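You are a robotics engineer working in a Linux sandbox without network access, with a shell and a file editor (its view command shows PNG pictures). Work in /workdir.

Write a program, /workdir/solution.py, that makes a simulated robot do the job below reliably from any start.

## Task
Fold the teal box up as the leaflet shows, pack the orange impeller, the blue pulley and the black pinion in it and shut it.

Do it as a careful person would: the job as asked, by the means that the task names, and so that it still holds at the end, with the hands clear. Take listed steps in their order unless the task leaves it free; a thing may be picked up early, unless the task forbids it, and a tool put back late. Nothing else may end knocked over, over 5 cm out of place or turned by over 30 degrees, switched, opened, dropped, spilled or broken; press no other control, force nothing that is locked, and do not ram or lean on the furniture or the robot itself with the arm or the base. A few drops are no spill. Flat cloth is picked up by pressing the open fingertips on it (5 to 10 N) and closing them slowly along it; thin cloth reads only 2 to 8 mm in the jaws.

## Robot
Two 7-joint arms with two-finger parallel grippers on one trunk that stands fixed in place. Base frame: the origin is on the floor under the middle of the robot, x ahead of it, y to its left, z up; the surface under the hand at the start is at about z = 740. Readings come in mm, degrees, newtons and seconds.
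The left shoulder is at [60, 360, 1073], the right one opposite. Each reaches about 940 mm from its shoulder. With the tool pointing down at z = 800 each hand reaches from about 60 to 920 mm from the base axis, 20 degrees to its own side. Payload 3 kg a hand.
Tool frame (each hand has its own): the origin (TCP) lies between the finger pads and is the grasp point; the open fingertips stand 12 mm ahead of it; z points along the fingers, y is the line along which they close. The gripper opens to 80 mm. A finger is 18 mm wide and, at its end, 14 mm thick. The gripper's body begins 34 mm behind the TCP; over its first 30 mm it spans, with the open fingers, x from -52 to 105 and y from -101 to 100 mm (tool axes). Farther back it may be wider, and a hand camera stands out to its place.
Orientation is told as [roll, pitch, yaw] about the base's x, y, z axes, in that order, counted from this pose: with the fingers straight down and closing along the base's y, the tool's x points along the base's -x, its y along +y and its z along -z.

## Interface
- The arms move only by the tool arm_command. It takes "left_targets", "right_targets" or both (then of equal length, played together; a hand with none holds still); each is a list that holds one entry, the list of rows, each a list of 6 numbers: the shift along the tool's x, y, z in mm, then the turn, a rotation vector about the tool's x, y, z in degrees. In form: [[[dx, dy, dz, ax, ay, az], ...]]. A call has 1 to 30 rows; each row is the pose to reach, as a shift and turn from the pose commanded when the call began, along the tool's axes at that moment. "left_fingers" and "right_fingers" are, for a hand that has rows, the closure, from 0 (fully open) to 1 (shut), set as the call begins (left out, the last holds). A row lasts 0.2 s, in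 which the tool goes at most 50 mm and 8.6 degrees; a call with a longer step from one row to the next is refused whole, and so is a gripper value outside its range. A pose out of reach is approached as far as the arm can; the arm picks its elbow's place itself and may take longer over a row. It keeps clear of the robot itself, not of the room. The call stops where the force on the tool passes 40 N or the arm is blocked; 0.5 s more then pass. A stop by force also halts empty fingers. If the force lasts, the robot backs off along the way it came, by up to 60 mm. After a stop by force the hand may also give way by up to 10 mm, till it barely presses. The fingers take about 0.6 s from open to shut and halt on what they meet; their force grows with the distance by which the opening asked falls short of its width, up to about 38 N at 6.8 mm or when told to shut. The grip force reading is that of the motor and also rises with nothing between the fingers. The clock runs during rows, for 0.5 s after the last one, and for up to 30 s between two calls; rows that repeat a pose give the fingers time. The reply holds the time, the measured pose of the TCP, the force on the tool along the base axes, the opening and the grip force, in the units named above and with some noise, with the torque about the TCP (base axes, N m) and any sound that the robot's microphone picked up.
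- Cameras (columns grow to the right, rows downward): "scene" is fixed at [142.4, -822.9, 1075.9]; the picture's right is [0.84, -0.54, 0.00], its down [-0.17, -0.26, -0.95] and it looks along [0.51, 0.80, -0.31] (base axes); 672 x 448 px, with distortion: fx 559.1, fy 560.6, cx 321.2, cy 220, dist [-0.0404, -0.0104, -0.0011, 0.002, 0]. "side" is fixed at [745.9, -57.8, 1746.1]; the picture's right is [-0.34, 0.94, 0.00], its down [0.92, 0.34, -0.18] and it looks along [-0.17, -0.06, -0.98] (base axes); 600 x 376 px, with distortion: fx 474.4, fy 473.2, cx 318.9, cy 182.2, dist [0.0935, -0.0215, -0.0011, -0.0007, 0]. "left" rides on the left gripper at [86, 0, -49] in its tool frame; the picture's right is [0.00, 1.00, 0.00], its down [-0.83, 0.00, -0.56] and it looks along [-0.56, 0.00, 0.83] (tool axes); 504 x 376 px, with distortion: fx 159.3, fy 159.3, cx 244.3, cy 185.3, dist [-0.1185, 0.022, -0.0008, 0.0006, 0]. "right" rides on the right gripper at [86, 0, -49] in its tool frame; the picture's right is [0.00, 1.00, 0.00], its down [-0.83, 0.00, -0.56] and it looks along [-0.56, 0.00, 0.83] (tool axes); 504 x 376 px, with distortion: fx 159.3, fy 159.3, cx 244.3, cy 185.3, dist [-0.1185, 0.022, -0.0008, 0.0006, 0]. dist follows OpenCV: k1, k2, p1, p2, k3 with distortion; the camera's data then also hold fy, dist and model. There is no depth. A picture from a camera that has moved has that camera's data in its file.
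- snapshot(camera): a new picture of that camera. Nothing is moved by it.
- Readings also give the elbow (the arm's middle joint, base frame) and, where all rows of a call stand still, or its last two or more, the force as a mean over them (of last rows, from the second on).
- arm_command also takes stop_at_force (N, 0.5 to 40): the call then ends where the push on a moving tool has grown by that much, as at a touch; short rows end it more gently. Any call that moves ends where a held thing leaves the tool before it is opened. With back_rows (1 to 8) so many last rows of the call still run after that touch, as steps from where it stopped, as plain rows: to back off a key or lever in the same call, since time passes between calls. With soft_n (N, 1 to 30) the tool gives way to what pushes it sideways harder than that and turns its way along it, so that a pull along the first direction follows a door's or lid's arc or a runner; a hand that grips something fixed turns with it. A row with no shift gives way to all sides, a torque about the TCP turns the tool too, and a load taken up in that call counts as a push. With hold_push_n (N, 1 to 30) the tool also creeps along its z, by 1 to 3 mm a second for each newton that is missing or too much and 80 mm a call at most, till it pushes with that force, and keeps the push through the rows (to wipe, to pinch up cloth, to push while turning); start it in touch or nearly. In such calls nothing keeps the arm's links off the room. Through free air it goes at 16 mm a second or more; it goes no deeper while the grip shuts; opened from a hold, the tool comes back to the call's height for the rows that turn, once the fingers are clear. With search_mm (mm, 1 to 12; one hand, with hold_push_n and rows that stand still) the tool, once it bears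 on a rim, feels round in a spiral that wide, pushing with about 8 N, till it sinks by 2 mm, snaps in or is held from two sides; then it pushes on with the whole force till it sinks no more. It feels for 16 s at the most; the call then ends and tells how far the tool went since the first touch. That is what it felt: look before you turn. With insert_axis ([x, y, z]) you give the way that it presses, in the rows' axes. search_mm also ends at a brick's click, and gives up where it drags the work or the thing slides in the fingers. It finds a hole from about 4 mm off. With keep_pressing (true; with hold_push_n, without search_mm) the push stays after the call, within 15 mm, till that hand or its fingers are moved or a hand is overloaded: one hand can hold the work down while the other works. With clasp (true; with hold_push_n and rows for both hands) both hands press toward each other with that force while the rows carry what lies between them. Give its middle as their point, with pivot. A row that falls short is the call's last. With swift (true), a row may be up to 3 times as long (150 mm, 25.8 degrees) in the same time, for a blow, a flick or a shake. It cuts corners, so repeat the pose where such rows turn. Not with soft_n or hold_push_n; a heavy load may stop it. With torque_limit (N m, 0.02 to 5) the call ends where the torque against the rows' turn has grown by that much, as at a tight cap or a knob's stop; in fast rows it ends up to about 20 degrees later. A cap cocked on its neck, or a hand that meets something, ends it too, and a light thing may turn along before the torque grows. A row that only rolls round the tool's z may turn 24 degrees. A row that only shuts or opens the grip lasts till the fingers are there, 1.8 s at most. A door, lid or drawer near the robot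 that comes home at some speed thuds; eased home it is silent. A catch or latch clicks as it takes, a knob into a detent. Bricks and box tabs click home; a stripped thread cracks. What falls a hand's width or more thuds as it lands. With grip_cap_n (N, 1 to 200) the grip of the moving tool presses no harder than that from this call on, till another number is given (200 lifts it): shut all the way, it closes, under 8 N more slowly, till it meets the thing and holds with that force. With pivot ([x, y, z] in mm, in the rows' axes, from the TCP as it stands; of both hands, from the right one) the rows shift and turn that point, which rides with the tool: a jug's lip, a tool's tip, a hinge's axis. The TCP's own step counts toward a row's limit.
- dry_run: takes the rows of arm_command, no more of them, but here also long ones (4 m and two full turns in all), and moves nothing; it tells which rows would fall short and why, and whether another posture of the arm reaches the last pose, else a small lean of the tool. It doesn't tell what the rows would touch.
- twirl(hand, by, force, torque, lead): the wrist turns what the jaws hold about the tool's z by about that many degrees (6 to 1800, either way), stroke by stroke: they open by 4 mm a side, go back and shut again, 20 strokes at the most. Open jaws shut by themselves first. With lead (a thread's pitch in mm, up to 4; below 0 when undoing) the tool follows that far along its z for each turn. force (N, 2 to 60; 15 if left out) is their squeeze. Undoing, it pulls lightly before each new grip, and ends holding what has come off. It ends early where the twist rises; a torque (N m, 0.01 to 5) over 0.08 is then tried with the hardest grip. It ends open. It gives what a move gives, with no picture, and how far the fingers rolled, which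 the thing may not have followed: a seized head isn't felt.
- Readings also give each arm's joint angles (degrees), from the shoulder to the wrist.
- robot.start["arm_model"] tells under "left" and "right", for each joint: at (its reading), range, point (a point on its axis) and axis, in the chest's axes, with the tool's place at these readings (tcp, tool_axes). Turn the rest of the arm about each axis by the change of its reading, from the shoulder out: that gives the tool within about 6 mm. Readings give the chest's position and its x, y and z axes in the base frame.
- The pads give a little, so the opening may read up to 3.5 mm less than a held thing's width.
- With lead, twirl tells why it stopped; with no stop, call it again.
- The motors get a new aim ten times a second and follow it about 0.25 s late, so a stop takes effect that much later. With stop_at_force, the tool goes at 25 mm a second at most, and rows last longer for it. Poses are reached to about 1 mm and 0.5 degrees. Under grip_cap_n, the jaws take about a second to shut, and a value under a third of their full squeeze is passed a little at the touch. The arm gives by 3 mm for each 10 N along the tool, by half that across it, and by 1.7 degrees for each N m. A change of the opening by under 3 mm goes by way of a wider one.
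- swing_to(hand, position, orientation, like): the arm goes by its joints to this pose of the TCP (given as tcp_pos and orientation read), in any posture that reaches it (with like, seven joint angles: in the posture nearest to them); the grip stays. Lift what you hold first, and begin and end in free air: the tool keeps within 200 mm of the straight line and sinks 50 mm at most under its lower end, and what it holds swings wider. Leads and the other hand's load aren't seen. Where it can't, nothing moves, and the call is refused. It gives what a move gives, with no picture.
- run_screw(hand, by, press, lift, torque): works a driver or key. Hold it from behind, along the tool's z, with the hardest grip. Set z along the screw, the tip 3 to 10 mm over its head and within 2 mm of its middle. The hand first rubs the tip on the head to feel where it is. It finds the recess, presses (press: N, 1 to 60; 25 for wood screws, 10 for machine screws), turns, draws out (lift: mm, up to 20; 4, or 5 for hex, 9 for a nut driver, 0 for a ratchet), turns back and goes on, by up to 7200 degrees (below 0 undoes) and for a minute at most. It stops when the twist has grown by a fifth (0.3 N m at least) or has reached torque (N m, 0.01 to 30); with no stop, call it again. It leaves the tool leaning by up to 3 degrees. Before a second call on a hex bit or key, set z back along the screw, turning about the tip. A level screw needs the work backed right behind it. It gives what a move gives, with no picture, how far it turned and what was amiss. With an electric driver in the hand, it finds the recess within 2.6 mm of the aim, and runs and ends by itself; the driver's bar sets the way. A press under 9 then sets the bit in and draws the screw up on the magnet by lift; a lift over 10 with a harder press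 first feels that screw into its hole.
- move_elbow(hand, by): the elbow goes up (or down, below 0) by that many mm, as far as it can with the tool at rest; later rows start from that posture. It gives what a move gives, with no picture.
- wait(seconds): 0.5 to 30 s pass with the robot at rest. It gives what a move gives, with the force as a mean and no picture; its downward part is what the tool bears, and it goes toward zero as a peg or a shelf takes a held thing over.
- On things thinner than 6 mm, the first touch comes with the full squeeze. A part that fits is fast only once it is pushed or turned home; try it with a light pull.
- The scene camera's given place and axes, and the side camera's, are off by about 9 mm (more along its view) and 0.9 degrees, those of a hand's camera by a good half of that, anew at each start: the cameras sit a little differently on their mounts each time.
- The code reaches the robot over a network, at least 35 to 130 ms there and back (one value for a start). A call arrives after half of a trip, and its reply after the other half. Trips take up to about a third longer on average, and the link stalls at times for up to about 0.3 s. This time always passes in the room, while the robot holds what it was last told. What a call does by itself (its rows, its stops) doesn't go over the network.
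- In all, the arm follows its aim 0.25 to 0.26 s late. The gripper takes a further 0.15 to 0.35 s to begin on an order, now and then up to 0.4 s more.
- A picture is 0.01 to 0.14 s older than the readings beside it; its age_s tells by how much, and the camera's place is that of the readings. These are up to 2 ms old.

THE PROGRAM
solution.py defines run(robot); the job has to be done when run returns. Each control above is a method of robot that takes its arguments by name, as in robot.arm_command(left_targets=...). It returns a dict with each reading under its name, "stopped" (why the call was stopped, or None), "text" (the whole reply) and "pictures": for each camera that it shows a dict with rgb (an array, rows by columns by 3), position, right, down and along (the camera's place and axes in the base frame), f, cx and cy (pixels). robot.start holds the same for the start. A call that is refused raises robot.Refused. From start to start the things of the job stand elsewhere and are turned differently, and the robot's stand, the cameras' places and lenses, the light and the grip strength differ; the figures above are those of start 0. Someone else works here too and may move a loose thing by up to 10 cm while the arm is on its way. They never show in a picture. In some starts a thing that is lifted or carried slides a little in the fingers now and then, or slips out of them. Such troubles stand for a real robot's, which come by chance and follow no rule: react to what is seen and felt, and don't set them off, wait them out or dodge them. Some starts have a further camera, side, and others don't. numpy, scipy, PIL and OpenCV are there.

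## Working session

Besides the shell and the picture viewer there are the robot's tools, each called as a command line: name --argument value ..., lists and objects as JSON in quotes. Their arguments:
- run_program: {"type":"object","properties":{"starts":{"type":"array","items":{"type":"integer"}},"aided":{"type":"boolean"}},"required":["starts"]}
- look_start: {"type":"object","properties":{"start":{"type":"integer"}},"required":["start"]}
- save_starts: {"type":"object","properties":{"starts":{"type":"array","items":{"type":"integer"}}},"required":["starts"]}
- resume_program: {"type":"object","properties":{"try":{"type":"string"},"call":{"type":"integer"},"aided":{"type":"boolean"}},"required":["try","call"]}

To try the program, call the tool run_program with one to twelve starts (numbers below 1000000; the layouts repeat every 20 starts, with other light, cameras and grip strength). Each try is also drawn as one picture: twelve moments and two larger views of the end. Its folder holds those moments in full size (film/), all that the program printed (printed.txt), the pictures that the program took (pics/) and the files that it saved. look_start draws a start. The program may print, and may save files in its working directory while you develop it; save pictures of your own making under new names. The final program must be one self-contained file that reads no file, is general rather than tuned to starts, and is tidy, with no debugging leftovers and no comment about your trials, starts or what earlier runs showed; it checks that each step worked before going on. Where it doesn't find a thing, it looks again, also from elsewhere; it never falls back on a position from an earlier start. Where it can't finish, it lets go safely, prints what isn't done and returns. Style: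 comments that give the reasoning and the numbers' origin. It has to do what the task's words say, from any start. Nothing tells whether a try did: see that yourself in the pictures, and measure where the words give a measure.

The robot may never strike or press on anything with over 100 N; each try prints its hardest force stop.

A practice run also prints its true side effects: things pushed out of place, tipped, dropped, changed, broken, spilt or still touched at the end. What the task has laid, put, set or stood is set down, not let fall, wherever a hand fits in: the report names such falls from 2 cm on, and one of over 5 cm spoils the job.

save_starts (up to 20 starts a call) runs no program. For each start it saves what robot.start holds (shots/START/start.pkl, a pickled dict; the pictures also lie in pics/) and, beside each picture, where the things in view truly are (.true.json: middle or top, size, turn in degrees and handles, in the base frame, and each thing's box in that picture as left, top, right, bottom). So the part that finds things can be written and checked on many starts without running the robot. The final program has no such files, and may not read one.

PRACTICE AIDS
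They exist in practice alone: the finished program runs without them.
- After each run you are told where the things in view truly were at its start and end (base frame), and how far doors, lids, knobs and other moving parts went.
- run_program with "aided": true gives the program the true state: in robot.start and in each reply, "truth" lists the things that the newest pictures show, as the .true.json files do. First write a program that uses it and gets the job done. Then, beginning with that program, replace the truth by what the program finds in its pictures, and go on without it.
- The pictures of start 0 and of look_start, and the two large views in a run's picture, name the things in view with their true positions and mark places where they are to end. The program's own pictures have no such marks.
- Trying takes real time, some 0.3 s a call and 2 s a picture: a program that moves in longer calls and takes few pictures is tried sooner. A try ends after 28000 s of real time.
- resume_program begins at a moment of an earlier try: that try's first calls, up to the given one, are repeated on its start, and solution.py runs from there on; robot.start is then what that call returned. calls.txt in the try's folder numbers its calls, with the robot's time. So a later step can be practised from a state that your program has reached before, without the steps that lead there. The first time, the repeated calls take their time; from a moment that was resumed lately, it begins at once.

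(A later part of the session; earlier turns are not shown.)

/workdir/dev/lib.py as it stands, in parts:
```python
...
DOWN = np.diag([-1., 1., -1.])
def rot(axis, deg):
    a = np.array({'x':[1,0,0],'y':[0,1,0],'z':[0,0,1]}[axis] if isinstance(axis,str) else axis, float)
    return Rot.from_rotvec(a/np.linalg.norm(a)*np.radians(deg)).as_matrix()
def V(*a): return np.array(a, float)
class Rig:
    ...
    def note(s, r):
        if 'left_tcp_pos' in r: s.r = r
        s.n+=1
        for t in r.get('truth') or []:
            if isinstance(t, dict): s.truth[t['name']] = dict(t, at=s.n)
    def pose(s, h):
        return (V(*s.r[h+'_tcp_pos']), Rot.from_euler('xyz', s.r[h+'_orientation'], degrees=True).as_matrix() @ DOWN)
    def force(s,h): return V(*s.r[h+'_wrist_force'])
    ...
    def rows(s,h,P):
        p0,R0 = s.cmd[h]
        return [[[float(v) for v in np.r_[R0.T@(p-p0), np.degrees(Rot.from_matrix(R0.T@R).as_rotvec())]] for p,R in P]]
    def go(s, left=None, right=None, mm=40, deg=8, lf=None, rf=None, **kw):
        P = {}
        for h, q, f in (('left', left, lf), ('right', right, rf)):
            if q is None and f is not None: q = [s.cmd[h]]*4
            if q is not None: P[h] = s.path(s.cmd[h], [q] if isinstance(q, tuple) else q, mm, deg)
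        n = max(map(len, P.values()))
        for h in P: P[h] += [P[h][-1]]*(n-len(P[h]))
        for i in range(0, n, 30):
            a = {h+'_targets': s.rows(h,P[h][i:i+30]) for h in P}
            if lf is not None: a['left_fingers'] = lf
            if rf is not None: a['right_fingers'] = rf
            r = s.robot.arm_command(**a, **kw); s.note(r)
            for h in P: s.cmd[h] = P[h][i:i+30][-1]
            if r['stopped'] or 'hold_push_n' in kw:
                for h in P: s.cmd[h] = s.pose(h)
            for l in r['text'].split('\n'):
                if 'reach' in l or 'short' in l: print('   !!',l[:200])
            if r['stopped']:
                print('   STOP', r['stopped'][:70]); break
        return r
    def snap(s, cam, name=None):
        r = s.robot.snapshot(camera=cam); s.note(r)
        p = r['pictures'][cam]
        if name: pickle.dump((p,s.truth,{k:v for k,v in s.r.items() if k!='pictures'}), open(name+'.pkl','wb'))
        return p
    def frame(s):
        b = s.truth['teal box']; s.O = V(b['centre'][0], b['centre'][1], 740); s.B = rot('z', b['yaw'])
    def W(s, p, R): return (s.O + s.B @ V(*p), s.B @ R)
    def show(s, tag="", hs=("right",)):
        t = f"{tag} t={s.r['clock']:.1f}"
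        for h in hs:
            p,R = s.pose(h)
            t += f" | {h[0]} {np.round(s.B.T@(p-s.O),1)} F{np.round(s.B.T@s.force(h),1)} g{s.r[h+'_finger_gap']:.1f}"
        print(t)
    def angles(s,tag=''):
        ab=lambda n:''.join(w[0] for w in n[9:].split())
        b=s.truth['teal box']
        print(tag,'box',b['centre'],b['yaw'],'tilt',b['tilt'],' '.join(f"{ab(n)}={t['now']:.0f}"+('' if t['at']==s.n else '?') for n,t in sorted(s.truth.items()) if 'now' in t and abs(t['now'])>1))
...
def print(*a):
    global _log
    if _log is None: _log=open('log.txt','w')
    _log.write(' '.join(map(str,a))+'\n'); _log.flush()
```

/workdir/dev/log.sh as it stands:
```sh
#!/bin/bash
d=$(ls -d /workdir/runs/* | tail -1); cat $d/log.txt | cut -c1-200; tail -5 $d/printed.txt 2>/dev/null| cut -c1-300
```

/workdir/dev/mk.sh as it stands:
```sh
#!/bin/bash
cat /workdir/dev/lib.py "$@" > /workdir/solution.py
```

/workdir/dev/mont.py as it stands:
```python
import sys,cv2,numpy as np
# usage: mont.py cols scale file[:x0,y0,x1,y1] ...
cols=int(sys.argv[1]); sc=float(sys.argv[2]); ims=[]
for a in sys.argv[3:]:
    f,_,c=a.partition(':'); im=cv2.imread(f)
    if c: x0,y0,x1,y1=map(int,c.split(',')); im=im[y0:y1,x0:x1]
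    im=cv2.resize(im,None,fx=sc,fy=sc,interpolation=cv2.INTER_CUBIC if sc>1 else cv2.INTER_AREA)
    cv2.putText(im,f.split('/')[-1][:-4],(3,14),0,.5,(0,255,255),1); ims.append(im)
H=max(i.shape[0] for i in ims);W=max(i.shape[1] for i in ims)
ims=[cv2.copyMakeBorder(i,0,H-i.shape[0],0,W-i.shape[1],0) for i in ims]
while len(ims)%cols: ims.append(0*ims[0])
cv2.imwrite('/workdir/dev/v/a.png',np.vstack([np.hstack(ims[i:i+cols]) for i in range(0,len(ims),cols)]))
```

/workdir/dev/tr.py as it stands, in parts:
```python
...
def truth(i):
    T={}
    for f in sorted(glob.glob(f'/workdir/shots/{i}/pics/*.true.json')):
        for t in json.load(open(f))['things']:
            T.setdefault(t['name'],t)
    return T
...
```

run_program --starts '[2]' --aided true

```text
start 2: the program ran to its end; ended at 19 s after 11 calls; force stops 0; side effects: flat box is still touched; flat box front is still touched; flat box inner is still touched; picture: runs/008_start2/film.png
truly, at the start (base frame, mm): teal box middle [580.0, -120.0, 742.0], turned 170.0 degrees; orange impeller middle [476.0, 163.0, 752.0], turned 87.0 degrees; teal box inside top [580.0, -122.0, 743.0], turned 170.0 degrees; blue pulley middle [633.0, 243.0, 753.0], turned -96.0 degrees; black pinion middle [599.0, 138.0, 753.0], turned -170.0 degrees; teal box back wall middle [561.0, -231.0, 742.0], turned to -0.1 degrees (shut 90.0, open 0.0); teal box left back ear middle [667.0, -249.0, 742.0], turned to -0.0 degrees (shut 90.0, open 0.0); teal box left side middle [686.0, -138.0, 742.0], turned to -0.0 degrees (shut 90.0, open 0.0); box leaflet middle [835.0, -209.0, 873.0], turned -92.0 degrees; teal box right back ear middle [456.0, -212.0, 742.0], turned to -0.0 degrees (shut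 90.0, open 0.0); teal box lid middle [543.0, -336.0, 741.0], turned to 0.1 degrees (shut 90.0, open 0.0); teal box left lid wing middle [638.0, -356.0, 741.0], turned to 0.0 degrees (shut 90.0, open 0.0); teal box right side middle [474.0, -102.0, 742.0], turned to -0.0 degrees (shut 90.0, open 0.0); teal box right lid wing middle [447.0, -323.0, 741.0], turned to 0.0 degrees (shut 90.0, open 0.0); teal box front wall middle [599.0, -10.0, 742.0], turned to 0.0 degrees (shut 90.0, open 0.0); teal box left front ear middle [705.0, -28.0, 742.0], turned to 0.0 degrees (shut 90.0, open 0.0)
truly, at the end (base frame, mm): teal box middle [583.0, -121.0, 742.0], turned 171.0 degrees; orange impeller middle [476.0, 163.0, 752.0], turned 87.0 degrees; teal box inside top [583.0, -123.0, 743.0], turned 171.0 degrees; blue pulley middle [633.0, 243.0, 753.0], turned -96.0 degrees; black pinion middle [599.0, 138.0, 753.0], turned -170.0 degrees; teal box wall top middle [605.0, 18.0, 741.0], turned to -0.0 degrees (shut 90.0, open 0.0); teal box front wall middle [601.0, -11.0, 741.0], turned to 0.3 degrees (shut 90.0, open 0.0); teal box inner wall middle [610.0, 46.0, 741.0], turned to 0.0 degrees (shut 90.0, open 0.0); teal box right side middle [477.0, -105.0, 742.0], turned to 1.1 degrees (shut 90.0, open 0.0); teal box right back ear middle [460.0, -215.0, 743.0], turned to 0.0 degrees (shut 90.0, open 0.0); teal box left front ear middle [706.0, -27.0, 742.0], turned to 0.7 degrees (shut 90.0, open 0.0); teal box back wall middle [566.0, -232.0, 742.0], turned to -0.4 degrees (shut 90.0, open 0.0); teal box right front ear middle [495.0, 6.0, 742.0], turned to 0.5 degrees (shut 90.0, open 0.0); teal box left side middle [689.0, -138.0, 742.0], turned to 0.0 degrees (shut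 90.0, open 0.0); teal box right lid wing middle [453.0, -326.0, 742.0], turned to -0.0 degrees (shut 90.0, open 0.0); teal box lid middle [549.0, -338.0, 742.0], turned to -0.0 degrees (shut 90.0, open 0.0)
truly, parts that move: teal box back wall turns from 90 (shut) to 0 (open) degrees: -0.1 at the start, -0.4 to -0 on the way, -0.4 at the end; teal box left back ear turns from 90 (shut) to 0 (open) degrees: -0 at the start, -0 to -0 on the way, -0 at the end; teal box left side turns from 90 (shut) to 0 (open) degrees: -0 at the start, -0 to -0 on the way, 0 at the end; teal box right back ear turns from 90 (shut) to 0 (open) degrees: -0 at the start, -0 to -0 on the way, 0 at the end; teal box lid turns from 90 (shut) to 0 (open) degrees: 0.1 at the start, 0 to 0.1 on the way, -0 at the end; teal box left lid wing turns from 90 (shut) to 0 (open) degrees: 0 at the start, 0 to 0 on the way, 0 at the end; teal box right side turns from 90 (shut) to 0 (open) degrees: -0 at the start, -0 to 1.1 on the way, 1.1 at the end; teal box right lid wing turns from 90 (shut) to 0 (open) degrees: 0 at the start, 0 to 0 on the way, -0 at the end
```

```bash
cd /workdir; dev/log.sh
```

```text
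   STOP stopped in row 5 (left hand): the force on the tool changed by as much
 t=7.0 | l [ -20.  -135.3   16.3] F[ 7.8 -3.9 30.7] g79.8
   STOP stopped in row 8 (right hand): the force on the tool changed by as muc
table t=10.5 | r [99.1 44.9 15.3] F[-1.   0.  -0.5] g80.0
 t=11.3 | r [98.7 44.3 15.1] F[-0.6 -0.2  1.5] g79.7
 t=13.3 | r [92.7 44.  15. ] F[ 1.1 -0.1  2. ] g79.9
push t=15.6 | r [91.5 44.3 14.8] F[7.7 0.7 4.6] g79.9
lift t=18.6 | r [73.5 44.5 34. ] F[ 0.2 -0.2 -0.4] g79.9
 box [583.0, -121.0, 742.0] 171.0 tilt 0 rs=1
```

```bash
cd /workdir; P=runs/002_start2/pics; python3 dev/mont.py 3 6 $P/008_right.png:110,215,200,305 $P/015_scene.png:385,190,475,280 $P/013_scene.png:390,180,480,270; cp dev/v/a.png dev/v/b.png;  python3 dev/mont.py 3 6 $P/008_right.png:110,215,200,305 $P/015_scene.png:385,265,475,355 $P/013_scene.png:390,255,480,345
```

```text
(no output)
```

View /workdir/dev/v/a.png

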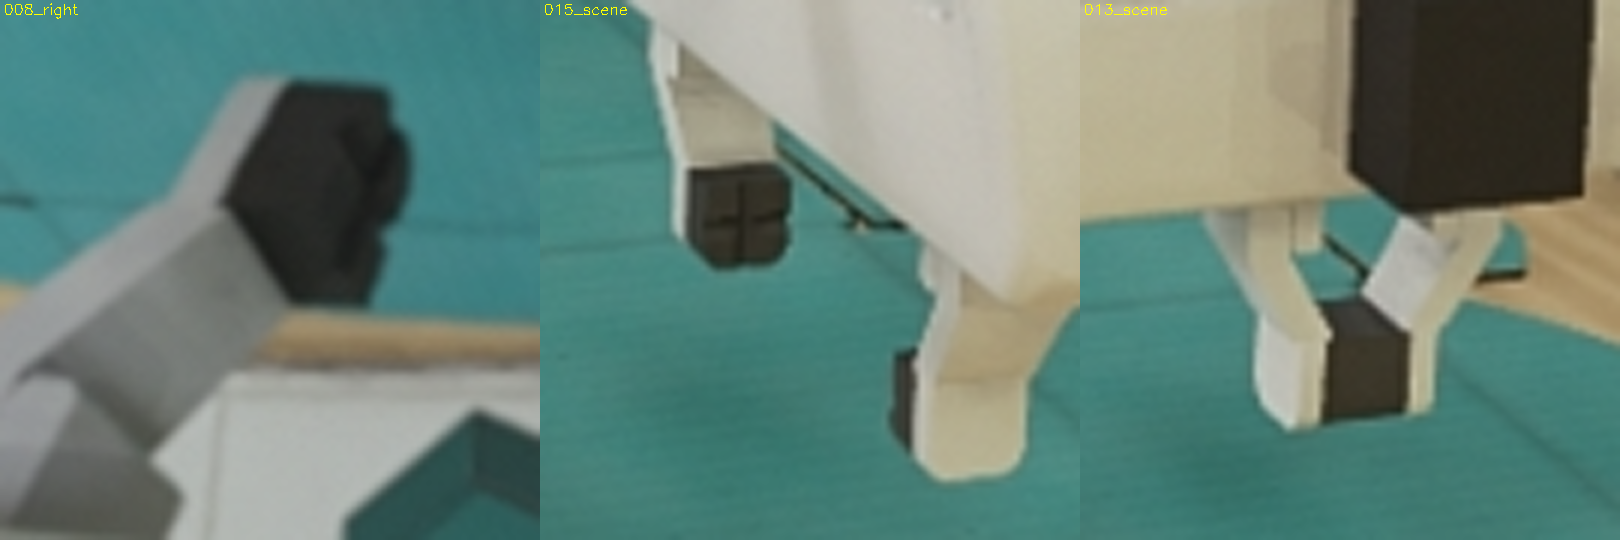

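```bash
cd /workdir; cat > dev/e3.py <<'E'
import re
def run(robot):
    g = Rig(robot); g.frame()
    g.go(left=(V(550,200,900),DOWN),right=(V(550,-250,900),DOWN),lf=1,rf=1)
    for yl,yr,tl,tr,dx in [(0,0,0,0,0),(90,-90,0,0,0),(-90,90,0,0,0),(90,90,0,0,0),(-90,90,20,20,0),(-90,90,20,0,0),(90,-90,45,45,0),(90,-90,45,45,70),(90,-90,30,30,70),(-90,0,0,0,0),(-90,0,20,0,0),(0,0,20,20,0),(0,0,0,0,60),(0,0,0,0,120),(0,0,20,20,120),(0,0,20,20,-120),(-90,90,0,0,140),(-90,90,20,20,140),(90,90,45,0,100),(90,90,30,0,100)]:
        RL=rot('x',-tl)@rot('z',yl)@DOWN; RR=rot('x',tr)@rot('z',yr)@DOWN
        L=[(V(550,200,800),RL),(V(550,0,800),RL),(V(550,0,800),RL)]
        Rr=[(V(550-dx,-300,800),RR),(V(550-dx,-300,800),RR),(V(550-dx,100,800),RR)]
        t=robot.dry_run(left_targets=g.rows('left',L),right_targets=g.rows('right',Rr))['text']
        m=re.findall(r'(row \d: [^;]*); short by ([\d.]+) mm and ([\d.]+)',t)
        print((yl,yr,tl,tr,dx),[(a[:5],a[-12:],round(float(b)-100),c) for a,b,c in m], '' if m else t)
    print(t)
E
dev/mk.sh dev/e3.py
```

```text
(no output)
```

run_program --starts '[2]' --aided true

```text
start 2: the program ran to its end; ended at 3 s after 21 calls; force stops 0; side effects: none; picture: runs/009_start2/film.png
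truly, at the start (base frame, mm): teal box middle [580.0, -120.0, 742.0], turned 170.0 degrees; orange impeller middle [476.0, 163.0, 752.0], turned 87.0 degrees; teal box inside top [580.0, -122.0, 743.0], turned 170.0 degrees; blue pulley middle [633.0, 243.0, 753.0], turned -96.0 degrees; black pinion middle [599.0, 138.0, 753.0], turned -170.0 degrees; teal box back wall middle [561.0, -231.0, 742.0], turned to -0.1 degrees (shut 90.0, open 0.0); teal box left back ear middle [667.0, -249.0, 742.0], turned to -0.0 degrees (shut 90.0, open 0.0); teal box left side middle [686.0, -138.0, 742.0], turned to -0.0 degrees (shut 90.0, open 0.0); box leaflet middle [835.0, -209.0, 873.0], turned -92.0 degrees; teal box right back ear middle [456.0, -212.0, 742.0], turned to -0.0 degrees (shut 90.0, open 0.0); teal box lid middle [543.0, -336.0, 741.0], turned to 0.1 degrees (shut 90.0, open 0.0); teal box left lid wing middle [638.0, -356.0, 741.0], turned to 0.0 degrees (shut 90.0, open 0.0); teal box right side middle [474.0, -102.0, 742.0], turned to -0.0 degrees (shut 90.0, open 0.0); teal box right lid wing middle [447.0, -323.0, 741.0], turned to 0.0 degrees (shut 90.0, open 0.0); teal box front wall middle [599.0, -10.0, 742.0], turned to 0.0 degrees (shut 90.0, open 0.0); teal box left front ear middle [705.0, -28.0, 742.0], turned to 0.0 degrees (shut 90.0, open 0.0)
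truly, at the end (base frame, mm): teal box middle [580.0, -120.0, 742.0], turned 170.0 degrees; orange impeller middle [476.0, 163.0, 752.0], turned 87.0 degrees; teal box inside top [580.0, -122.0, 743.0], turned 170.0 degrees; blue pulley middle [633.0, 243.0, 753.0], turned -96.0 degrees; black pinion middle [599.0, 138.0, 753.0], turned -170.0 degrees; teal box back wall middle [561.0, -231.0, 742.0], turned to -0.1 degrees (shut 90.0, open 0.0); teal box lid middle [543.0, -336.0, 741.0], turned to 0.1 degrees (shut 90.0, open 0.0); teal box right back ear middle [456.0, -212.0, 742.0], turned to -0.0 degrees (shut 90.0, open 0.0); teal box left back ear middle [667.0, -249.0, 742.0], turned to -0.0 degrees (shut 90.0, open 0.0); teal box right lid wing middle [447.0, -323.0, 741.0], turned to 0.0 degrees (shut 90.0, open 0.0); teal box left lid wing middle [638.0, -356.0, 741.0], turned to 0.0 degrees (shut 90.0, open 0.0); teal box inner wall middle [609.0, 47.0, 742.0], turned to 0.0 degrees (shut 90.0, open 0.0); teal box right side middle [474.0, -102.0, 742.0], turned to -0.0 degrees (shut 90.0, open 0.0); teal box left side middle [686.0, -138.0, 742.0], turned to -0.0 degrees (shut 90.0, open 0.0); teal box wall top middle [604.0, 19.0, 742.0], turned to 0.0 degrees (shut 90.0, open 0.0); teal box lid flap middle [526.0, -437.0, 741.0], turned to -0.0 degrees (shut 90.0, open 0.0)
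truly, parts that move: teal box back wall turns from 90 (shut) to 0 (open) degrees: -0.1 at the start, -0.1 to -0.1 on the way, -0.1 at the end; teal box left back ear turns from 90 (shut) to 0 (open) degrees: -0 at the start, -0 to -0 on the way, -0 at the end; teal box left side turns from 90 (shut) to 0 (open) degrees: -0 at the start, -0 to -0 on the way, -0 at the end; teal box right back ear turns from 90 (shut) to 0 (open) degrees: -0 at the start, -0 to -0 on the way, -0 at the end; teal box lid turns from 90 (shut) to 0 (open) degrees: 0.1 at the start, 0.1 to 0.1 on the way, 0.1 at the end; teal box left lid wing turns from 90 (shut) to 0 (open) degrees: 0 at the start, 0 to 0 on the way, 0 at the end; teal box right side turns from 90 (shut) to 0 (open) degrees: -0 at the start, -0 to -0 on the way, -0 at the end; teal box right lid wing turns from 90 (shut) to 0 (open) degrees: 0 at the start, 0 to 0 on the way, 0 at the end
```

```bash
cd /workdir; d=$(ls -d /workdir/runs/* | tail -1); cat $d/log.txt
```

```text
(0, 0, 0, 0, 0) [('row 3', 'he other arm', 98, '0.0')] 
(90, -90, 0, 0, 0) [('row 3', 'he other arm', 178, '0.0')] 
(-90, 90, 0, 0, 0) [('row 3', 'he other arm', 90, '0.0')] 
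(90, 90, 0, 0, 0) [('row 3', 'he other arm', 90, '0.0')] 
(-90, 90, 20, 20, 0) [('row 3', 'he other arm', -20, '0.0')] 
(-90, 90, 20, 0, 0) [('row 3', 'he other arm', 37, '0.0')] 
(90, -90, 45, 45, 0) [('row 3', 'he other arm', -61, '0.0')] 
(90, -90, 45, 45, 70) [('row 3', 'he other arm', -61, '0.0')] 
(90, -90, 30, 30, 70) [('row 3', 'he other arm', -30, '0.0')] 
(-90, 0, 0, 0, 0) [('row 3', 'he other arm', 90, '0.0')] 
(-90, 0, 20, 0, 0) [('row 3', 'he other arm', 40, '0.0')] 
(0, 0, 20, 20, 0) [('row 3', 'he other arm', 9, '0.0')] 
(0, 0, 0, 0, 60) [('row 3', 'he other arm', 89, '0.0')] 
(0, 0, 0, 0, 120) [('row 3', 'he other arm', 106, '0.0')] 
(0, 0, 20, 20, 120) [('row 3', 'he other arm', 19, '0.0')] 
(0, 0, 20, 20, -120) [('row 3', 'he other arm', -11, '0.0')] 
(-90, 90, 0, 0, 140) [('row 3', 'he other arm', 88, '0.0')] 
(-90, 90, 20, 20, 140) [('row 3', 'he other arm', -4, '0.0')] 
(90, 90, 45, 0, 100) [('row 3', 'he other arm', -13, '0.0')] 
(90, 90, 30, 0, 100) [('row 3', 'he other arm', 77, '0.0')] 
right hand would fall short: row 3 (row 3: the arm would meet the other arm; short by 177.0 mm and 0.0 degrees; no clear posture reaches the last pose from here; it does with the tool turned by [0.0, -15.0, 0.0] degrees about the base axes)
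```

```bash
cd /workdir; cat > dev/e2.py <<'E'
def run(robot):
    g = Rig(robot); g.frame()
    T = rot('z',180)@DOWN     # tool x (camera) toward box +X
    RL = rot('x',20)@rot('z',-90)@T
    Y=10
    g.go(left=g.W((-45,-100,80),RL), right=g.W((100,50,80),rot('z',90)@T), lf=0, rf=0)
    g.go(left=g.W((-45,-100,25),RL))
    g.go(left=g.W((-45,-100,5),RL),stop_at_force=3,mm=3)
    dn=[float(v) for v in RL.T@V(0,0,-1)]
    g.go(left=[g.cmd['left']]*5,hold_push_n=28,keep_pressing=True,insert_axis=dn); g.snap('scene'); g.show('',['left'])
    rs=lambda: g.truth['teal box right side']['now']
    for name,tilt,shut,F in [('back',0,1,4),('back',0,1,8),('back',4,1,6),('pad',2.5,0,3),('pad',2.5,0,6),('pad',6,0,5),('pad',2.5,0,10)]:
        Q = rot('y',tilt)@rot('z',90)@T
        ys = 40 if name=='pad' else -14
        s = np.sign((Q@V(0,1,0))[0])
        tip=Q@V(0,s*ys,12.3)
        def P(x,z): return g.W(V(x,Y,z)-tip,Q)
        def at():
            p,R=g.pose('right'); q=g.B.T@(p-g.O)+tip; F=g.B.T@g.force('right')
            return f"({q[0]:.1f},{q[2]:.1f} F{F[0]:.1f},{F[2]:.1f} a{rs():.0f})"
        g.go(right=P(138,12),rf=shut)
        g.go(right=P(138,-3),stop_at_force=3,mm=2)
        z=(g.B.T@(g.cmd['right'][0]-g.O)+tip)[2]-1
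        x=133; out=[]
        while True:
            g.go(right=[P(x,z)]*3,mm=2)
            if (g.B.T@g.force('right'))[0]>F or x<118: break
            x-=1
        out.append(f'cmd {x} {z:.1f} '+at())
        for k in range(1,12):
            z+=1.5
            g.go(right=[P(x-max(z,0)**2/103,z)]*3); out.append(at())
            if k>3 and rs()<2: break
        print(name,tilt,F,' '.join(out))
        g.go(right=P(x,30)); g.go(right=P(140,30))
        print('  left at',rs())
        if rs()>2:
            g.go(right=P(150 if name=='pad' else 135,30)); g.go(right=P(115,30));g.go(right=P(115,2),mm=3);g.go(right=P(115,30));print('  flattened',rs())
E
dev/mk.sh dev/e2.py; sed -i 's/cut -c1-200/cut -c1-600/' dev/log.sh;  sed -i "s/print('   STOP', r\['stopped'\]\[:70\]); break/\n                if 'as much as was asked' not in r['stopped']: print('   STOP', r['stopped'][:150])\n                break/" dev/lib.py; grep -n -B3 -A3 STOP dev/lib.py; dev/mk.sh dev/e2.py; python3 -c "import ast;ast.parse(open('solution.py').read())"
```

```text
48-                if 'reach' in l or 'short' in l: print('   !!',l[:200])
49-            if r['stopped']:
50-                
51:                if 'as much as was asked' not in r['stopped']: print('   STOP', r['stopped'][:150])
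52-                break
53-        return r
54-    def snap(s, cam, name=None):
```

run_program --starts '[2]' --aided true

```text
start 2: the program ran to its end; ended at 206 s after 167 calls; force stops 1, the hardest at 40 N; side effects: flat box front is still touched; picture: runs/010_start2/film.png
truly, at the start (base frame, mm): teal box middle [580.0, -120.0, 742.0], turned 170.0 degrees; orange impeller middle [476.0, 163.0, 752.0], turned 87.0 degrees; teal box inside top [580.0, -122.0, 743.0], turned 170.0 degrees; blue pulley middle [633.0, 243.0, 753.0], turned -96.0 degrees; black pinion middle [599.0, 138.0, 753.0], turned -170.0 degrees; teal box back wall middle [561.0, -231.0, 742.0], turned to -0.1 degrees (shut 90.0, open 0.0); teal box left back ear middle [667.0, -249.0, 742.0], turned to -0.0 degrees (shut 90.0, open 0.0); teal box left side middle [686.0, -138.0, 742.0], turned to -0.0 degrees (shut 90.0, open 0.0); box leaflet middle [835.0, -209.0, 873.0], turned -92.0 degrees; teal box right back ear middle [456.0, -212.0, 742.0], turned to -0.0 degrees (shut 90.0, open 0.0); teal box lid middle [543.0, -336.0, 741.0], turned to 0.1 degrees (shut 90.0, open 0.0); teal box left lid wing middle [638.0, -356.0, 741.0], turned to 0.0 degrees (shut 90.0, open 0.0); teal box right side middle [474.0, -102.0, 742.0], turned to -0.0 degrees (shut 90.0, open 0.0); teal box right lid wing middle [447.0, -323.0, 741.0], turned to 0.0 degrees (shut 90.0, open 0.0); teal box front wall middle [599.0, -10.0, 742.0], turned to 0.0 degrees (shut 90.0, open 0.0); teal box left front ear middle [705.0, -28.0, 742.0], turned to 0.0 degrees (shut 90.0, open 0.0)
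truly, at the end (base frame, mm): teal box middle [597.0, -125.0, 742.0], turned 170.0 degrees; orange impeller middle [476.0, 163.0, 752.0], turned 87.0 degrees; teal box inside top [596.0, -126.0, 743.0], turned 170.0 degrees; blue pulley middle [633.0, 243.0, 753.0], turned -96.0 degrees; black pinion middle [599.0, 138.0, 753.0], turned -170.0 degrees; teal box front wall middle [616.0, -14.0, 741.0], turned to -0.0 degrees (shut 90.0, open 0.0); teal box right side middle [491.0, -106.0, 742.0], turned to 0.0 degrees (shut 90.0, open 0.0); teal box wall top middle [622.0, 14.0, 742.0], turned to 0.1 degrees (shut 90.0, open 0.0); teal box inner wall middle [627.0, 42.0, 742.0], turned to -0.0 degrees (shut 90.0, open 0.0); teal box left front ear middle [722.0, -33.0, 742.0], turned to 0.1 degrees (shut 90.0, open 0.0); teal box right back ear middle [472.0, -216.0, 742.0], turned to 0.0 degrees (shut 90.0, open 0.0); teal box right front ear middle [511.0, 5.0, 742.0], turned to 0.0 degrees (shut 90.0, open 0.0); teal box left side middle [702.0, -144.0, 742.0], turned to -0.0 degrees (shut 90.0, open 0.0); teal box back wall middle [577.0, -235.0, 742.0], turned to -0.0 degrees (shut 90.0, open 0.0); teal box right lid wing middle [462.0, -327.0, 741.0], turned to 0.0 degrees (shut 90.0, open 0.0); teal box left back ear middle [682.0, -254.0, 742.0], turned to 0.0 degrees (shut 90.0, open 0.0)
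truly, parts that move: teal box back wall turns from 90 (shut) to 0 (open) degrees: -0.1 at the start, -0.1 to -0 on the way, -0 at the end; teal box left back ear turns from 90 (shut) to 0 (open) degrees: -0 at the start, -0 to -0 on the way, 0 at the end; teal box left side turns from 90 (shut) to 0 (open) degrees: -0 at the start, -0 to -0 on the way, -0 at the end; teal box right back ear turns from 90 (shut) to 0 (open) degrees: -0 at the start, -0 to -0 on the way, 0 at the end; teal box lid turns from 90 (shut) to 0 (open) degrees: 0.1 at the start, 0.1 to 0.1 on the way, 0.1 at the end; teal box left lid wing turns from 90 (shut) to 0 (open) degrees: 0 at the start, 0 to 0 on the way, 0 at the end; teal box right side turns from 90 (shut) to 0 (open) degrees: -0 at the start, -0 to -0 on the way, 0 at the end; teal box right lid wing turns from 90 (shut) to 0 (open) degrees: 0 at the start, 0 to 0 on the way, 0 at the end
```

```bash
cd /workdir; dev/log.sh
```

```text
 t=7.3 | l [ -45.8 -100.2   17. ] F[10.3 -2.9 29.5] g79.8
   STOP stopped in row 4 (right hand): the force on the tool passed its limit at 40 N (the readings are from after the stop); the commanded pose is now the me
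back 0 4 cmd 130 -0.7 (130.6,0.1 F5.7,6.6 a-0) (128.8,0.2 F-0.3,0.4 a-0) (128.8,1.1 F-0.3,-0.8 a-0) (129.0,3.5 F-0.2,0.3 a-0) (128.6,4.5 F0.3,-1.0 a-0)
  left at -0.0
back 0 8 cmd 117 -1.0 (116.4,-0.2 F1.9,4.2 a-0) (117.2,0.1 F-0.3,0.3 a-0) (117.3,0.9 F-0.5,-1.4 a-0) (117.2,3.2 F-0.1,-1.4 a-0) (116.7,4.4 F0.1,0.1 a-0)
  left at -0.0
back 4 6 cmd 117 1.3 (117.0,1.9 F0.6,3.5 a-0) (117.0,1.9 F0.2,0.5 a-0) (117.2,3.5 F1.6,-0.5 a-0) (116.2,5.2 F0.7,-0.2 a-0) (116.2,6.9 F-0.7,-0.5 a-0)
  left at -0.0
pad 2.5 3 cmd 117 -0.1 (118.4,0.3 F1.9,2.2 a-0) (117.6,1.4 F-0.1,0.1 a-0) (117.3,2.8 F0.0,0.9 a-0) (117.4,4.8 F-0.3,-0.4 a-0) (117.6,6.9 F-1.0,-0.4 a-0)
  left at -0.0
pad 2.5 6 cmd 117 -0.2 (117.0,0.2 F1.5,3.3 a-0) (116.0,1.2 F-0.2,0.4 a-0) (116.1,2.9 F0.4,1.0 a-0) (116.4,4.3 F-1.0,-0.2 a-0) (116.7,5.9 F0.7,-0.3 a-0)
  left at -0.0
pad 6 5 cmd 117 0.4 (117.9,1.5 F3.7,4.4 a0) (116.7,1.7 F-0.4,-0.5 a0) (117.1,2.9 F-0.2,-0.1 a0) (117.3,4.7 F-0.5,0.0 a0) (116.4,6.2 F0.4,0.6 a0)
  left at -0.0
pad 2.5 10 cmd 117 -0.5 (117.2,0.7 F0.5,-0.3 a-0) (117.3,2.2 F-0.1,0.0 a-0) (117.1,3.1 F0.8,0.9 a-0) (117.2,5.4 F-0.3,0.4 a-0) (117.1,6.4 F-0.1,-1.1 a-0)
  left at 0.0
```

```bash
cd /workdir; sed -n 1,16p runs/010_start2/calls.txt | cut -c1-150; ls runs/010_start2/film; F=runs/010_start2/film; python3 dev/mont.py 2 1.0 $F/01* $F/02*
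```

```text
1 3.2 s arm_command
2 4.2 s arm_command
3 5.7 s arm_command
4 7.3 s arm_command
5 7.4 s snapshot
6 8.8 s arm_command
7 11.0 s arm_command
8 12.4 s arm_command
9 13.8 s arm_command
10 15.0 s arm_command
11 16.2 s arm_command
12 17.4 s arm_command
13 18.6 s arm_command
14 19.8 s arm_command
15 21.0 s arm_command
16 21.9 s arm_command
00_0s.png
01_14s.png
02_31s.png
03_43s.png
04_61s.png
05_79s.png
06_97s.png
07_115s.png
08_136s.png
09_152s.png
10_180s.png
11_206s.png
```

View /workdir/dev/v/a.png

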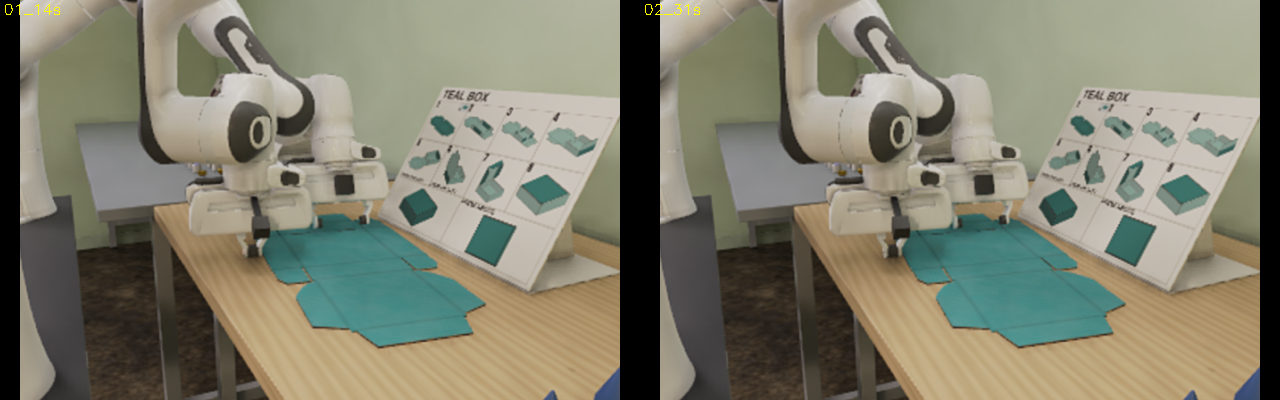

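```bash
cd /workdir; python3 - <<'E'
s=open('dev/e2.py').read()
s=s.replace("[('back',0,1,4),('back',0,1,8),('back',4,1,6),('pad',2.5,0,3),('pad',2.5,0,6),('pad',6,0,5),('pad',2.5,0,10)]","[('pad',2.5,0,3),('pad',2.5,0,6),('pad',6,0,5),('pad',2.5,0,10),('back',4,1,6),('back',0,1,4)]")
s=s.replace("g.go(left=[g.cmd['left']]*5,hold_push_n=28,keep_pressing=True,insert_axis=dn)","g.go(left=(g.cmd['left'][0]-V(0,0,5),g.cmd['left'][1]),mm=2)")
s=s.replace("[2]-1\n","[2]-.5\n").replace("x=133; out","x=134; out")
open('dev/e2.py','w').write(s)
E
dev/mk.sh dev/e2.py
```

```text
(no output)
```

run_program --starts '[2]' --aided true

```text
start 2: the program ran to its end; ended at 178 s after 145 calls; force stops 1, the hardest at 40 N; side effects: none; picture: runs/011_start2/film.png
truly, at the start (base frame, mm): teal box middle [580.0, -120.0, 742.0], turned 170.0 degrees; orange impeller middle [476.0, 163.0, 752.0], turned 87.0 degrees; teal box inside top [580.0, -122.0, 743.0], turned 170.0 degrees; blue pulley middle [633.0, 243.0, 753.0], turned -96.0 degrees; black pinion middle [599.0, 138.0, 753.0], turned -170.0 degrees; teal box back wall middle [561.0, -231.0, 742.0], turned to -0.1 degrees (shut 90.0, open 0.0); teal box left back ear middle [667.0, -249.0, 742.0], turned to -0.0 degrees (shut 90.0, open 0.0); teal box left side middle [686.0, -138.0, 742.0], turned to -0.0 degrees (shut 90.0, open 0.0); box leaflet middle [835.0, -209.0, 873.0], turned -92.0 degrees; teal box right back ear middle [456.0, -212.0, 742.0], turned to -0.0 degrees (shut 90.0, open 0.0); teal box lid middle [543.0, -336.0, 741.0], turned to 0.1 degrees (shut 90.0, open 0.0); teal box left lid wing middle [638.0, -356.0, 741.0], turned to 0.0 degrees (shut 90.0, open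 0.0); teal box right side middle [474.0, -102.0, 742.0], turned to -0.0 degrees (shut 90.0, open 0.0); teal box right lid wing middle [447.0, -323.0, 741.0], turned to 0.0 degrees (shut 90.0, open 0.0); teal box front wall middle [599.0, -10.0, 742.0], turned to 0.0 degrees (shut 90.0, open 0.0); teal box left front ear middle [705.0, -28.0, 742.0], turned to 0.0 degrees (shut 90.0, open 0.0)
truly, at the end (base frame, mm): teal box middle [596.0, -126.0, 742.0], turned 169.0 degrees; orange impeller middle [476.0, 163.0, 752.0], turned 87.0 degrees; teal box inside top [596.0, -127.0, 743.0], turned 169.0 degrees; blue pulley middle [633.0, 243.0, 753.0], turned -96.0 degrees; black pinion middle [599.0, 138.0, 753.0], turned -170.0 degrees; teal box front wall middle [617.0, -15.0, 742.0], turned to 0.0 degrees (shut 90.0, open 0.0); teal box wall top middle [622.0, 13.0, 742.0], turned to 0.1 degrees (shut 90.0, open 0.0); teal box inner wall middle [628.0, 41.0, 742.0], turned to -0.0 degrees (shut 90.0, open 0.0); teal box right side middle [491.0, -106.0, 742.0], turned to -0.0 degrees (shut 90.0, open 0.0); teal box left front ear middle [722.0, -35.0, 742.0], turned to 0.1 degrees (shut 90.0, open 0.0); teal box right back ear middle [470.0, -215.0, 742.0], turned to 0.0 degrees (shut 90.0, open 0.0); teal box left side middle [701.0, -146.0, 742.0], turned to 0.0 degrees (shut 90.0, open 0.0); teal box right front ear middle [512.0, 5.0, 742.0], turned to 0.1 degrees (shut 90.0, open 0.0); teal box back wall middle [575.0, -236.0, 742.0], turned to -0.0 degrees (shut 90.0, open 0.0); teal box right lid wing middle [459.0, -326.0, 741.0], turned to 0.0 degrees (shut 90.0, open 0.0); teal box left back ear middle [680.0, -256.0, 742.0], turned to 0.0 degrees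 (shut 90.0, open 0.0)
truly, parts that move: teal box back wall turns from 90 (shut) to 0 (open) degrees: -0.1 at the start, -0.1 to -0 on the way, -0 at the end; teal box left back ear turns from 90 (shut) to 0 (open) degrees: -0 at the start, -0 to -0 on the way, 0 at the end; teal box left side turns from 90 (shut) to 0 (open) degrees: -0 at the start, -0 to -0 on the way, 0 at the end; teal box right back ear turns from 90 (shut) to 0 (open) degrees: -0 at the start, -0 to -0 on the way, 0 at the end; teal box lid turns from 90 (shut) to 0 (open) degrees: 0.1 at the start, 0.1 to 0.1 on the way, 0.1 at the end; teal box left lid wing turns from 90 (shut) to 0 (open) degrees: 0 at the start, 0 to 0 on the way, 0 at the end; teal box right side turns from 90 (shut) to 0 (open) degrees: -0 at the start, -0 to -0 on the way, -0 at the end; teal box right lid wing turns from 90 (shut) to 0 (open) degrees: 0 at the start, 0 to 0 on the way, 0 at the end
```

```bash
cd /workdir; dev/log.sh
```

```text
 t=6.9 | l [ -45.8 -100.5   17.4] F[ 1.3 -1.1  9.1] g79.8
pad 2.5 3 cmd 133 0.1 (133.4,0.6 F3.6,4.4 a0) (132.0,1.1 F-0.3,-0.7 a0) (132.1,3.1 F1.1,-0.3 a0) (132.2,4.1 F0.2,-0.2 a0) (132.1,6.1 F-0.1,0.1 a0)
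  left at 0.0
pad 2.5 6 cmd 117 0.5 (117.5,0.6 F0.3,-0.5 a-0) (116.3,3.0 F0.1,0.1 a-0) (116.3,3.7 F0.4,0.5 a-0) (116.3,5.3 F0.9,0.3 a-0) (116.4,7.4 F-0.9,-0.4 a-0)
  left at -0.0
pad 6 5 cmd 117 0.6 (117.3,1.3 F1.9,2.3 a-0) (116.6,2.6 F0.4,0.2 a-0) (116.4,3.9 F0.2,0.2 a-0) (116.8,5.3 F0.6,-0.3 a-0) (116.7,6.8 F0.2,-0.5 a-0)
  left at -0.0
pad 2.5 10 cmd 117 0.2 (116.7,0.8 F-0.3,0.4 a-0) (116.7,3.0 F-0.1,-1.0 a-0) (116.6,3.7 F-0.4,0.1 a-0) (116.5,5.7 F-0.4,0.7 a-0) (115.8,7.0 F0.3,0.7 a-0)
  left at -0.0
back 4 6 cmd 117 1.6 (117.4,1.8 F1.4,4.8 a0) (117.1,3.0 F-0.5,0.0 a0) (117.3,4.6 F0.2,-0.4 a0) (117.2,5.5 F0.4,-0.1 a0) (116.3,7.0 F-0.2,0.2 a0)
  left at 0.0
   STOP stopped in row 3 (right hand): the force on the tool passed its limit at 40 N (the readings are from after the stop); the commanded pose is now the me
back 0 4 cmd 117 -0.4 (116.6,0.1 F1.5,3.0 a-0) (116.6,0.9 F1.0,0.4 a-0) (116.3,2.2 F-0.9,0.7 a-0) (116.4,3.6 F-1.0,0.6 a-0) (116.7,4.9 F-0.3,0.1 a-0)
  left at -0.0
```

```bash
cd /workdir; python3 - <<'E'
s=open('dev/e2.py').read()
s=s.replace("g.go(left=(g.cmd['left'][0]-V(0,0,5),g.cmd['left'][1]),mm=2)","g.go(left=[g.cmd['left']]*8,hold_push_n=28,keep_pressing=True,insert_axis=dn)")
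s=s.replace(",('back',0,1,4)]",",('back',2,1,10)]")
s=s.replace("print('  left at',rs())","print('  left at',rs()); g.show('',['left']); g.angles()")
open('dev/e2.py','w').write(s)
E
dev/mk.sh dev/e2.py
```

```text
(no output)
```

run_program --starts '[2]' --aided true

```text
start 2: the program ran to its end; ended at 178 s after 144 calls; force stops 0; side effects: flat box front is still touched; flat box left front ear is still touched; picture: runs/012_start2/film.png
truly, at the start (base frame, mm): teal box middle [580.0, -120.0, 742.0], turned 170.0 degrees; orange impeller middle [476.0, 163.0, 752.0], turned 87.0 degrees; teal box inside top [580.0, -122.0, 743.0], turned 170.0 degrees; blue pulley middle [633.0, 243.0, 753.0], turned -96.0 degrees; black pinion middle [599.0, 138.0, 753.0], turned -170.0 degrees; teal box back wall middle [561.0, -231.0, 742.0], turned to -0.1 degrees (shut 90.0, open 0.0); teal box left back ear middle [667.0, -249.0, 742.0], turned to -0.0 degrees (shut 90.0, open 0.0); teal box left side middle [686.0, -138.0, 742.0], turned to -0.0 degrees (shut 90.0, open 0.0); box leaflet middle [835.0, -209.0, 873.0], turned -92.0 degrees; teal box right back ear middle [456.0, -212.0, 742.0], turned to -0.0 degrees (shut 90.0, open 0.0); teal box lid middle [543.0, -336.0, 741.0], turned to 0.1 degrees (shut 90.0, open 0.0); teal box left lid wing middle [638.0, -356.0, 741.0], turned to 0.0 degrees (shut 90.0, open 0.0); teal box right side middle [474.0, -102.0, 742.0], turned to -0.0 degrees (shut 90.0, open 0.0); teal box right lid wing middle [447.0, -323.0, 741.0], turned to 0.0 degrees (shut 90.0, open 0.0); teal box front wall middle [599.0, -10.0, 742.0], turned to 0.0 degrees (shut 90.0, open 0.0); teal box left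 front ear middle [705.0, -28.0, 742.0], turned to 0.0 degrees (shut 90.0, open 0.0)
truly, at the end (base frame, mm): teal box middle [589.0, -124.0, 742.0], turned 172.0 degrees; orange impeller middle [476.0, 163.0, 752.0], turned 87.0 degrees; teal box inside top [588.0, -125.0, 743.0], turned 172.0 degrees; blue pulley middle [633.0, 243.0, 753.0], turned -96.0 degrees; black pinion middle [599.0, 138.0, 753.0], turned -170.0 degrees; teal box front wall middle [604.0, -12.0, 741.0], turned to 0.2 degrees (shut 90.0, open 0.0); teal box wall top middle [608.0, 16.0, 741.0], turned to 0.3 degrees (shut 90.0, open 0.0); teal box left front ear middle [710.0, -27.0, 741.0], turned to 0.2 degrees (shut 90.0, open 0.0); teal box right side middle [482.0, -109.0, 742.0], turned to 0.0 degrees (shut 90.0, open 0.0); teal box inner wall middle [612.0, 44.0, 742.0], turned to -0.0 degrees (shut 90.0, open 0.0); teal box left side middle [695.0, -138.0, 742.0], turned to 0.0 degrees (shut 90.0, open 0.0); teal box right back ear middle [467.0, -220.0, 742.0], turned to -0.0 degrees (shut 90.0, open 0.0); teal box right front ear middle [498.0, 2.0, 742.0], turned to 0.8 degrees (shut 90.0, open 0.0); teal box back wall middle [573.0, -235.0, 742.0], turned to -0.3 degrees (shut 90.0, open 0.0); teal box left back ear middle [679.0, -249.0, 742.0], turned to -0.0 degrees (shut 90.0, open 0.0); teal box right lid wing middle [462.0, -331.0, 742.0], turned to -0.0 degrees (shut 90.0, open 0.0)
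truly, parts that move: teal box back wall turns from 90 (shut) to 0 (open) degrees: -0.1 at the start, -1.9 to -0 on the way, -0.3 at the end; teal box left back ear turns from 90 (shut) to 0 (open) degrees: -0 at the start, -0 to -0 on the way, -0 at the end; teal box left side turns from 90 (shut) to 0 (open) degrees: -0 at the start, -0 to -0 on the way, 0 at the end; teal box right back ear turns from 90 (shut) to 0 (open) degrees: -0 at the start, -0 to -0 on the way, -0 at the end; teal box lid turns from 90 (shut) to 0 (open) degrees: 0.1 at the start, 0.1 to 0.1 on the way, 0.1 at the end; teal box left lid wing turns from 90 (shut) to 0 (open) degrees: 0 at the start, 0 to 0 on the way, 0 at the end; teal box right side turns from 90 (shut) to 0 (open) degrees: -0 at the start, -0 to 13.7 on the way, 0 at the end; teal box right lid wing turns from 90 (shut) to 0 (open) degrees: 0 at the start, 0 to 0 on the way, -0 at the end
```

```bash
cd /workdir; dev/log.sh
```

```text
 t=7.9 | l [ -45.9 -100.5   17.1] F[ 8.5 -2.9 27.2] g79.8
pad 2.5 3 cmd 129 0.4 (130.6,0.5 F4.2,2.7 a0) (130.4,1.0 F3.8,-0.1 a0) (130.2,2.3 F3.4,-0.7 a2) (129.9,3.7 F3.2,0.2 a3) (129.4,6.0 F-0.3,0.0 a1)
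  left at 1.3
 t=26.1 | l [ -47.1 -100.3   17.1] F[ 6.7 -2.9 28.8] g79.8
 box [582.0, -121.0, 742.0] 170.0 tilt 0 rs=1
pad 2.5 6 cmd 126 0.1 (129.4,0.6 F6.3,0.7 a1) (129.1,1.1 F6.3,-0.6 a1) (128.9,2.1 F5.7,-1.8 a3) (128.4,3.8 F4.4,-1.7 a4) (128.2,5.1 F5.0,-1.9 a5) (128.3,6.2 F4.7,-1.5 a6) (128.0,8.7 F5.2,-0.8 a7) (127.3,9.3 F5.5,-1.7 a8) (127.2,11.3 F6.4,-2.1 a8) (127.0,12.1 F6.1,-1.7 a8) (126.8,13.9 F5.1,-1.6 a10) (126.5,15.1 F5.7,-2.5 a10)
  left at 0.0
 t=54.8 | l [ -48.9 -100.1   17.1] F[ 0.8  0.  26.8] g79.8
 box [585.0, -122.0, 742.0] 171.0 tilt 0 
pad 6 5 cmd 126 0.7 (127.3,1.4 F5.2,3.8 a0) (127.2,1.5 F4.3,0.6 a0) (125.9,3.6 F-0.4,0.3 a0) (125.0,5.5 F1.0,-0.5 a0) (125.4,6.9 F0.6,0.5 a0)
  left at 0.0
 t=75.7 | l [ -48.9 -100.    17.1] F[ 2.  -0.6 26.4] g79.8
 box [585.0, -122.0, 742.0] 171.0 tilt 0 
pad 2.5 10 cmd 122 0.3 (125.2,0.4 F11.4,2.1 a-0) (125.3,1.3 F10.3,-0.3 a1) (125.1,2.4 F8.3,-1.2 a2) (124.9,3.5 F9.1,-0.8 a3) (125.0,4.9 F9.3,-0.8 a4) (124.6,6.1 F10.0,-1.1 a5) (124.7,8.0 F8.8,-2.0 a7) (124.4,9.2 F9.3,-1.5 a8) (120.3,13.2 F-0.5,-0.4 a0)
  left at 0.0
 t=106.2 | l [ -50.2 -100.3   17.2] F[-1.4 -0.3 26.5] g79.8
 box [587.0, -123.0, 742.0] 171.0 tilt 0 
back 4 6 cmd 122 1.5 (124.5,1.9 F7.5,5.5 a0) (124.3,2.0 F6.0,-0.6 a0) (124.0,3.4 F4.9,-0.8 a2) (123.6,4.3 F6.9,-0.6 a3) (123.5,6.4 F7.5,-0.7 a5) (123.5,7.3 F6.4,-1.1 a6) (123.2,8.4 F6.4,-2.3 a7) (123.1,10.2 F6.1,-1.7 a8) (122.9,11.7 F5.8,-1.4 a9) (122.4,12.8 F6.7,-2.2 a10) (121.9,14.3 F7.7,-1.6 a12) (121.4,15.9 F6.9,-1.9 a13)
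  left at 0.0
 t=140.7 | l [ -50.5 -100.2   17.2] F[-1.9 -0.7 26.5] g79.8
 box [587.0, -123.0, 742.0] 172.0 tilt 0 
back 2 10 cmd 119 0.6 (122.7,1.0 F12.1,3.6 a-0) (122.5,1.2 F9.3,0.9 a0) (122.5,1.6 F8.8,0.2 a1) (122.4,3.4 F9.6,-0.8 a3) (121.9,5.6 F8.8,-1.1 a5) (121.8,6.8 F9.1,-0.7 a6) (121.4,8.7 F7.9,-1.0 a8) (121.2,9.1 F9.6,-1.7 a8) (120.7,11.0 F9.1,-1.4 a10) (120.5,11.8 F9.2,-1.3 a11) (120.2,13.6 F9.0,-1.8 a13) (119.9,15.1 F9.5,-2.2 a14)
  left at 0.0
 t=178.3 | l [ -51.  -100.1   17.1] F[-2.9  1.2 28.3] g79.7
 box [589.0, -124.0, 742.0] 172.0 tilt 0 
```

```bash
cd /workdir; cat > dev/e2.py <<'E'
def run(robot):
    g = Rig(robot); g.frame()
    T = rot('z',180)@DOWN     # tool x (camera) toward box +X
    RL = rot('x',20)@rot('z',-90)@T
    Y=10
    g.go(left=g.W((-20,-75,80),RL), right=g.W((100,50,80),rot('z',90)@T), lf=1, rf=1)
    g.go(left=g.W((-20,-75,25),RL))
    g.go(left=g.W((-20,-75,5),RL),stop_at_force=3,mm=3)
    dn=[float(v) for v in RL.T@V(0,0,-1)]
    g.go(left=[g.cmd['left']]*8,hold_push_n=28,keep_pressing=True,insert_axis=dn); g.snap('scene'); g.show('',['left'])
    rs=lambda: g.truth['teal box right side']['now']
    Q = rot('y',2)@rot('z',90)@T
    s = np.sign((Q@V(0,1,0))[0]); tip=Q@V(0,-s*14,12.3)
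    def P(x,z): return g.W(V(x,Y,z)-tip,Q)
    def at():
        p,R=g.pose('right'); q=g.B.T@(p-g.O)+tip; F=g.B.T@g.force('right')
        return f"({q[0]:.1f},{q[2]:.1f} F{F[0]:.1f},{F[2]:.1f} a{rs():.0f})"
    Y=-5
    g.go(right=P(138,12))
    g.go(right=P(138,-3),stop_at_force=3,mm=2)
    ax=[float(v) for v in Q.T@V(-1,0,0)]
    g.go(right=P(120,.7),stop_at_force=4,mm=1); print(at())
    g.go(right=[g.cmd['right']]*5,hold_push_n=7,insert_axis=ax); print(at())
    p,R=g.cmd['right']
    g.go(right=[(p+V(0,0,k),R) for k in np.arange(1,21,1.5)],hold_push_n=7,insert_axis=ax); print(at()); g.angles()
    if rs()<10: return
    g.frame()
    def A(th,r):
        t=np.radians(th); return P(81.5+r*np.cos(t)+1.5*np.sin(t),1.5+r*np.sin(t)-1.5*np.cos(t))
    cur=rs()
    for th in (45,60,75,90,105,120,135,150,165):
        L=[A(t,42) for t in np.arange(cur,th+1,5)]+[A(th,42)]*5
        g.go(right=L,mm=6); a=at()
        L=[A(t,42) for t in np.arange(th,max(th-100,25),-5)]
        g.go(right=L); b=at(); g.note(robot.wait(seconds=3)); print(th,a,'back',b,at()); cur=max(th-100,25)
    g.note(robot.wait(seconds=30)); g.angles('30s')
    g.snap('scene')
E
dev/mk.sh dev/e2.py
```

```text
(no output)
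```

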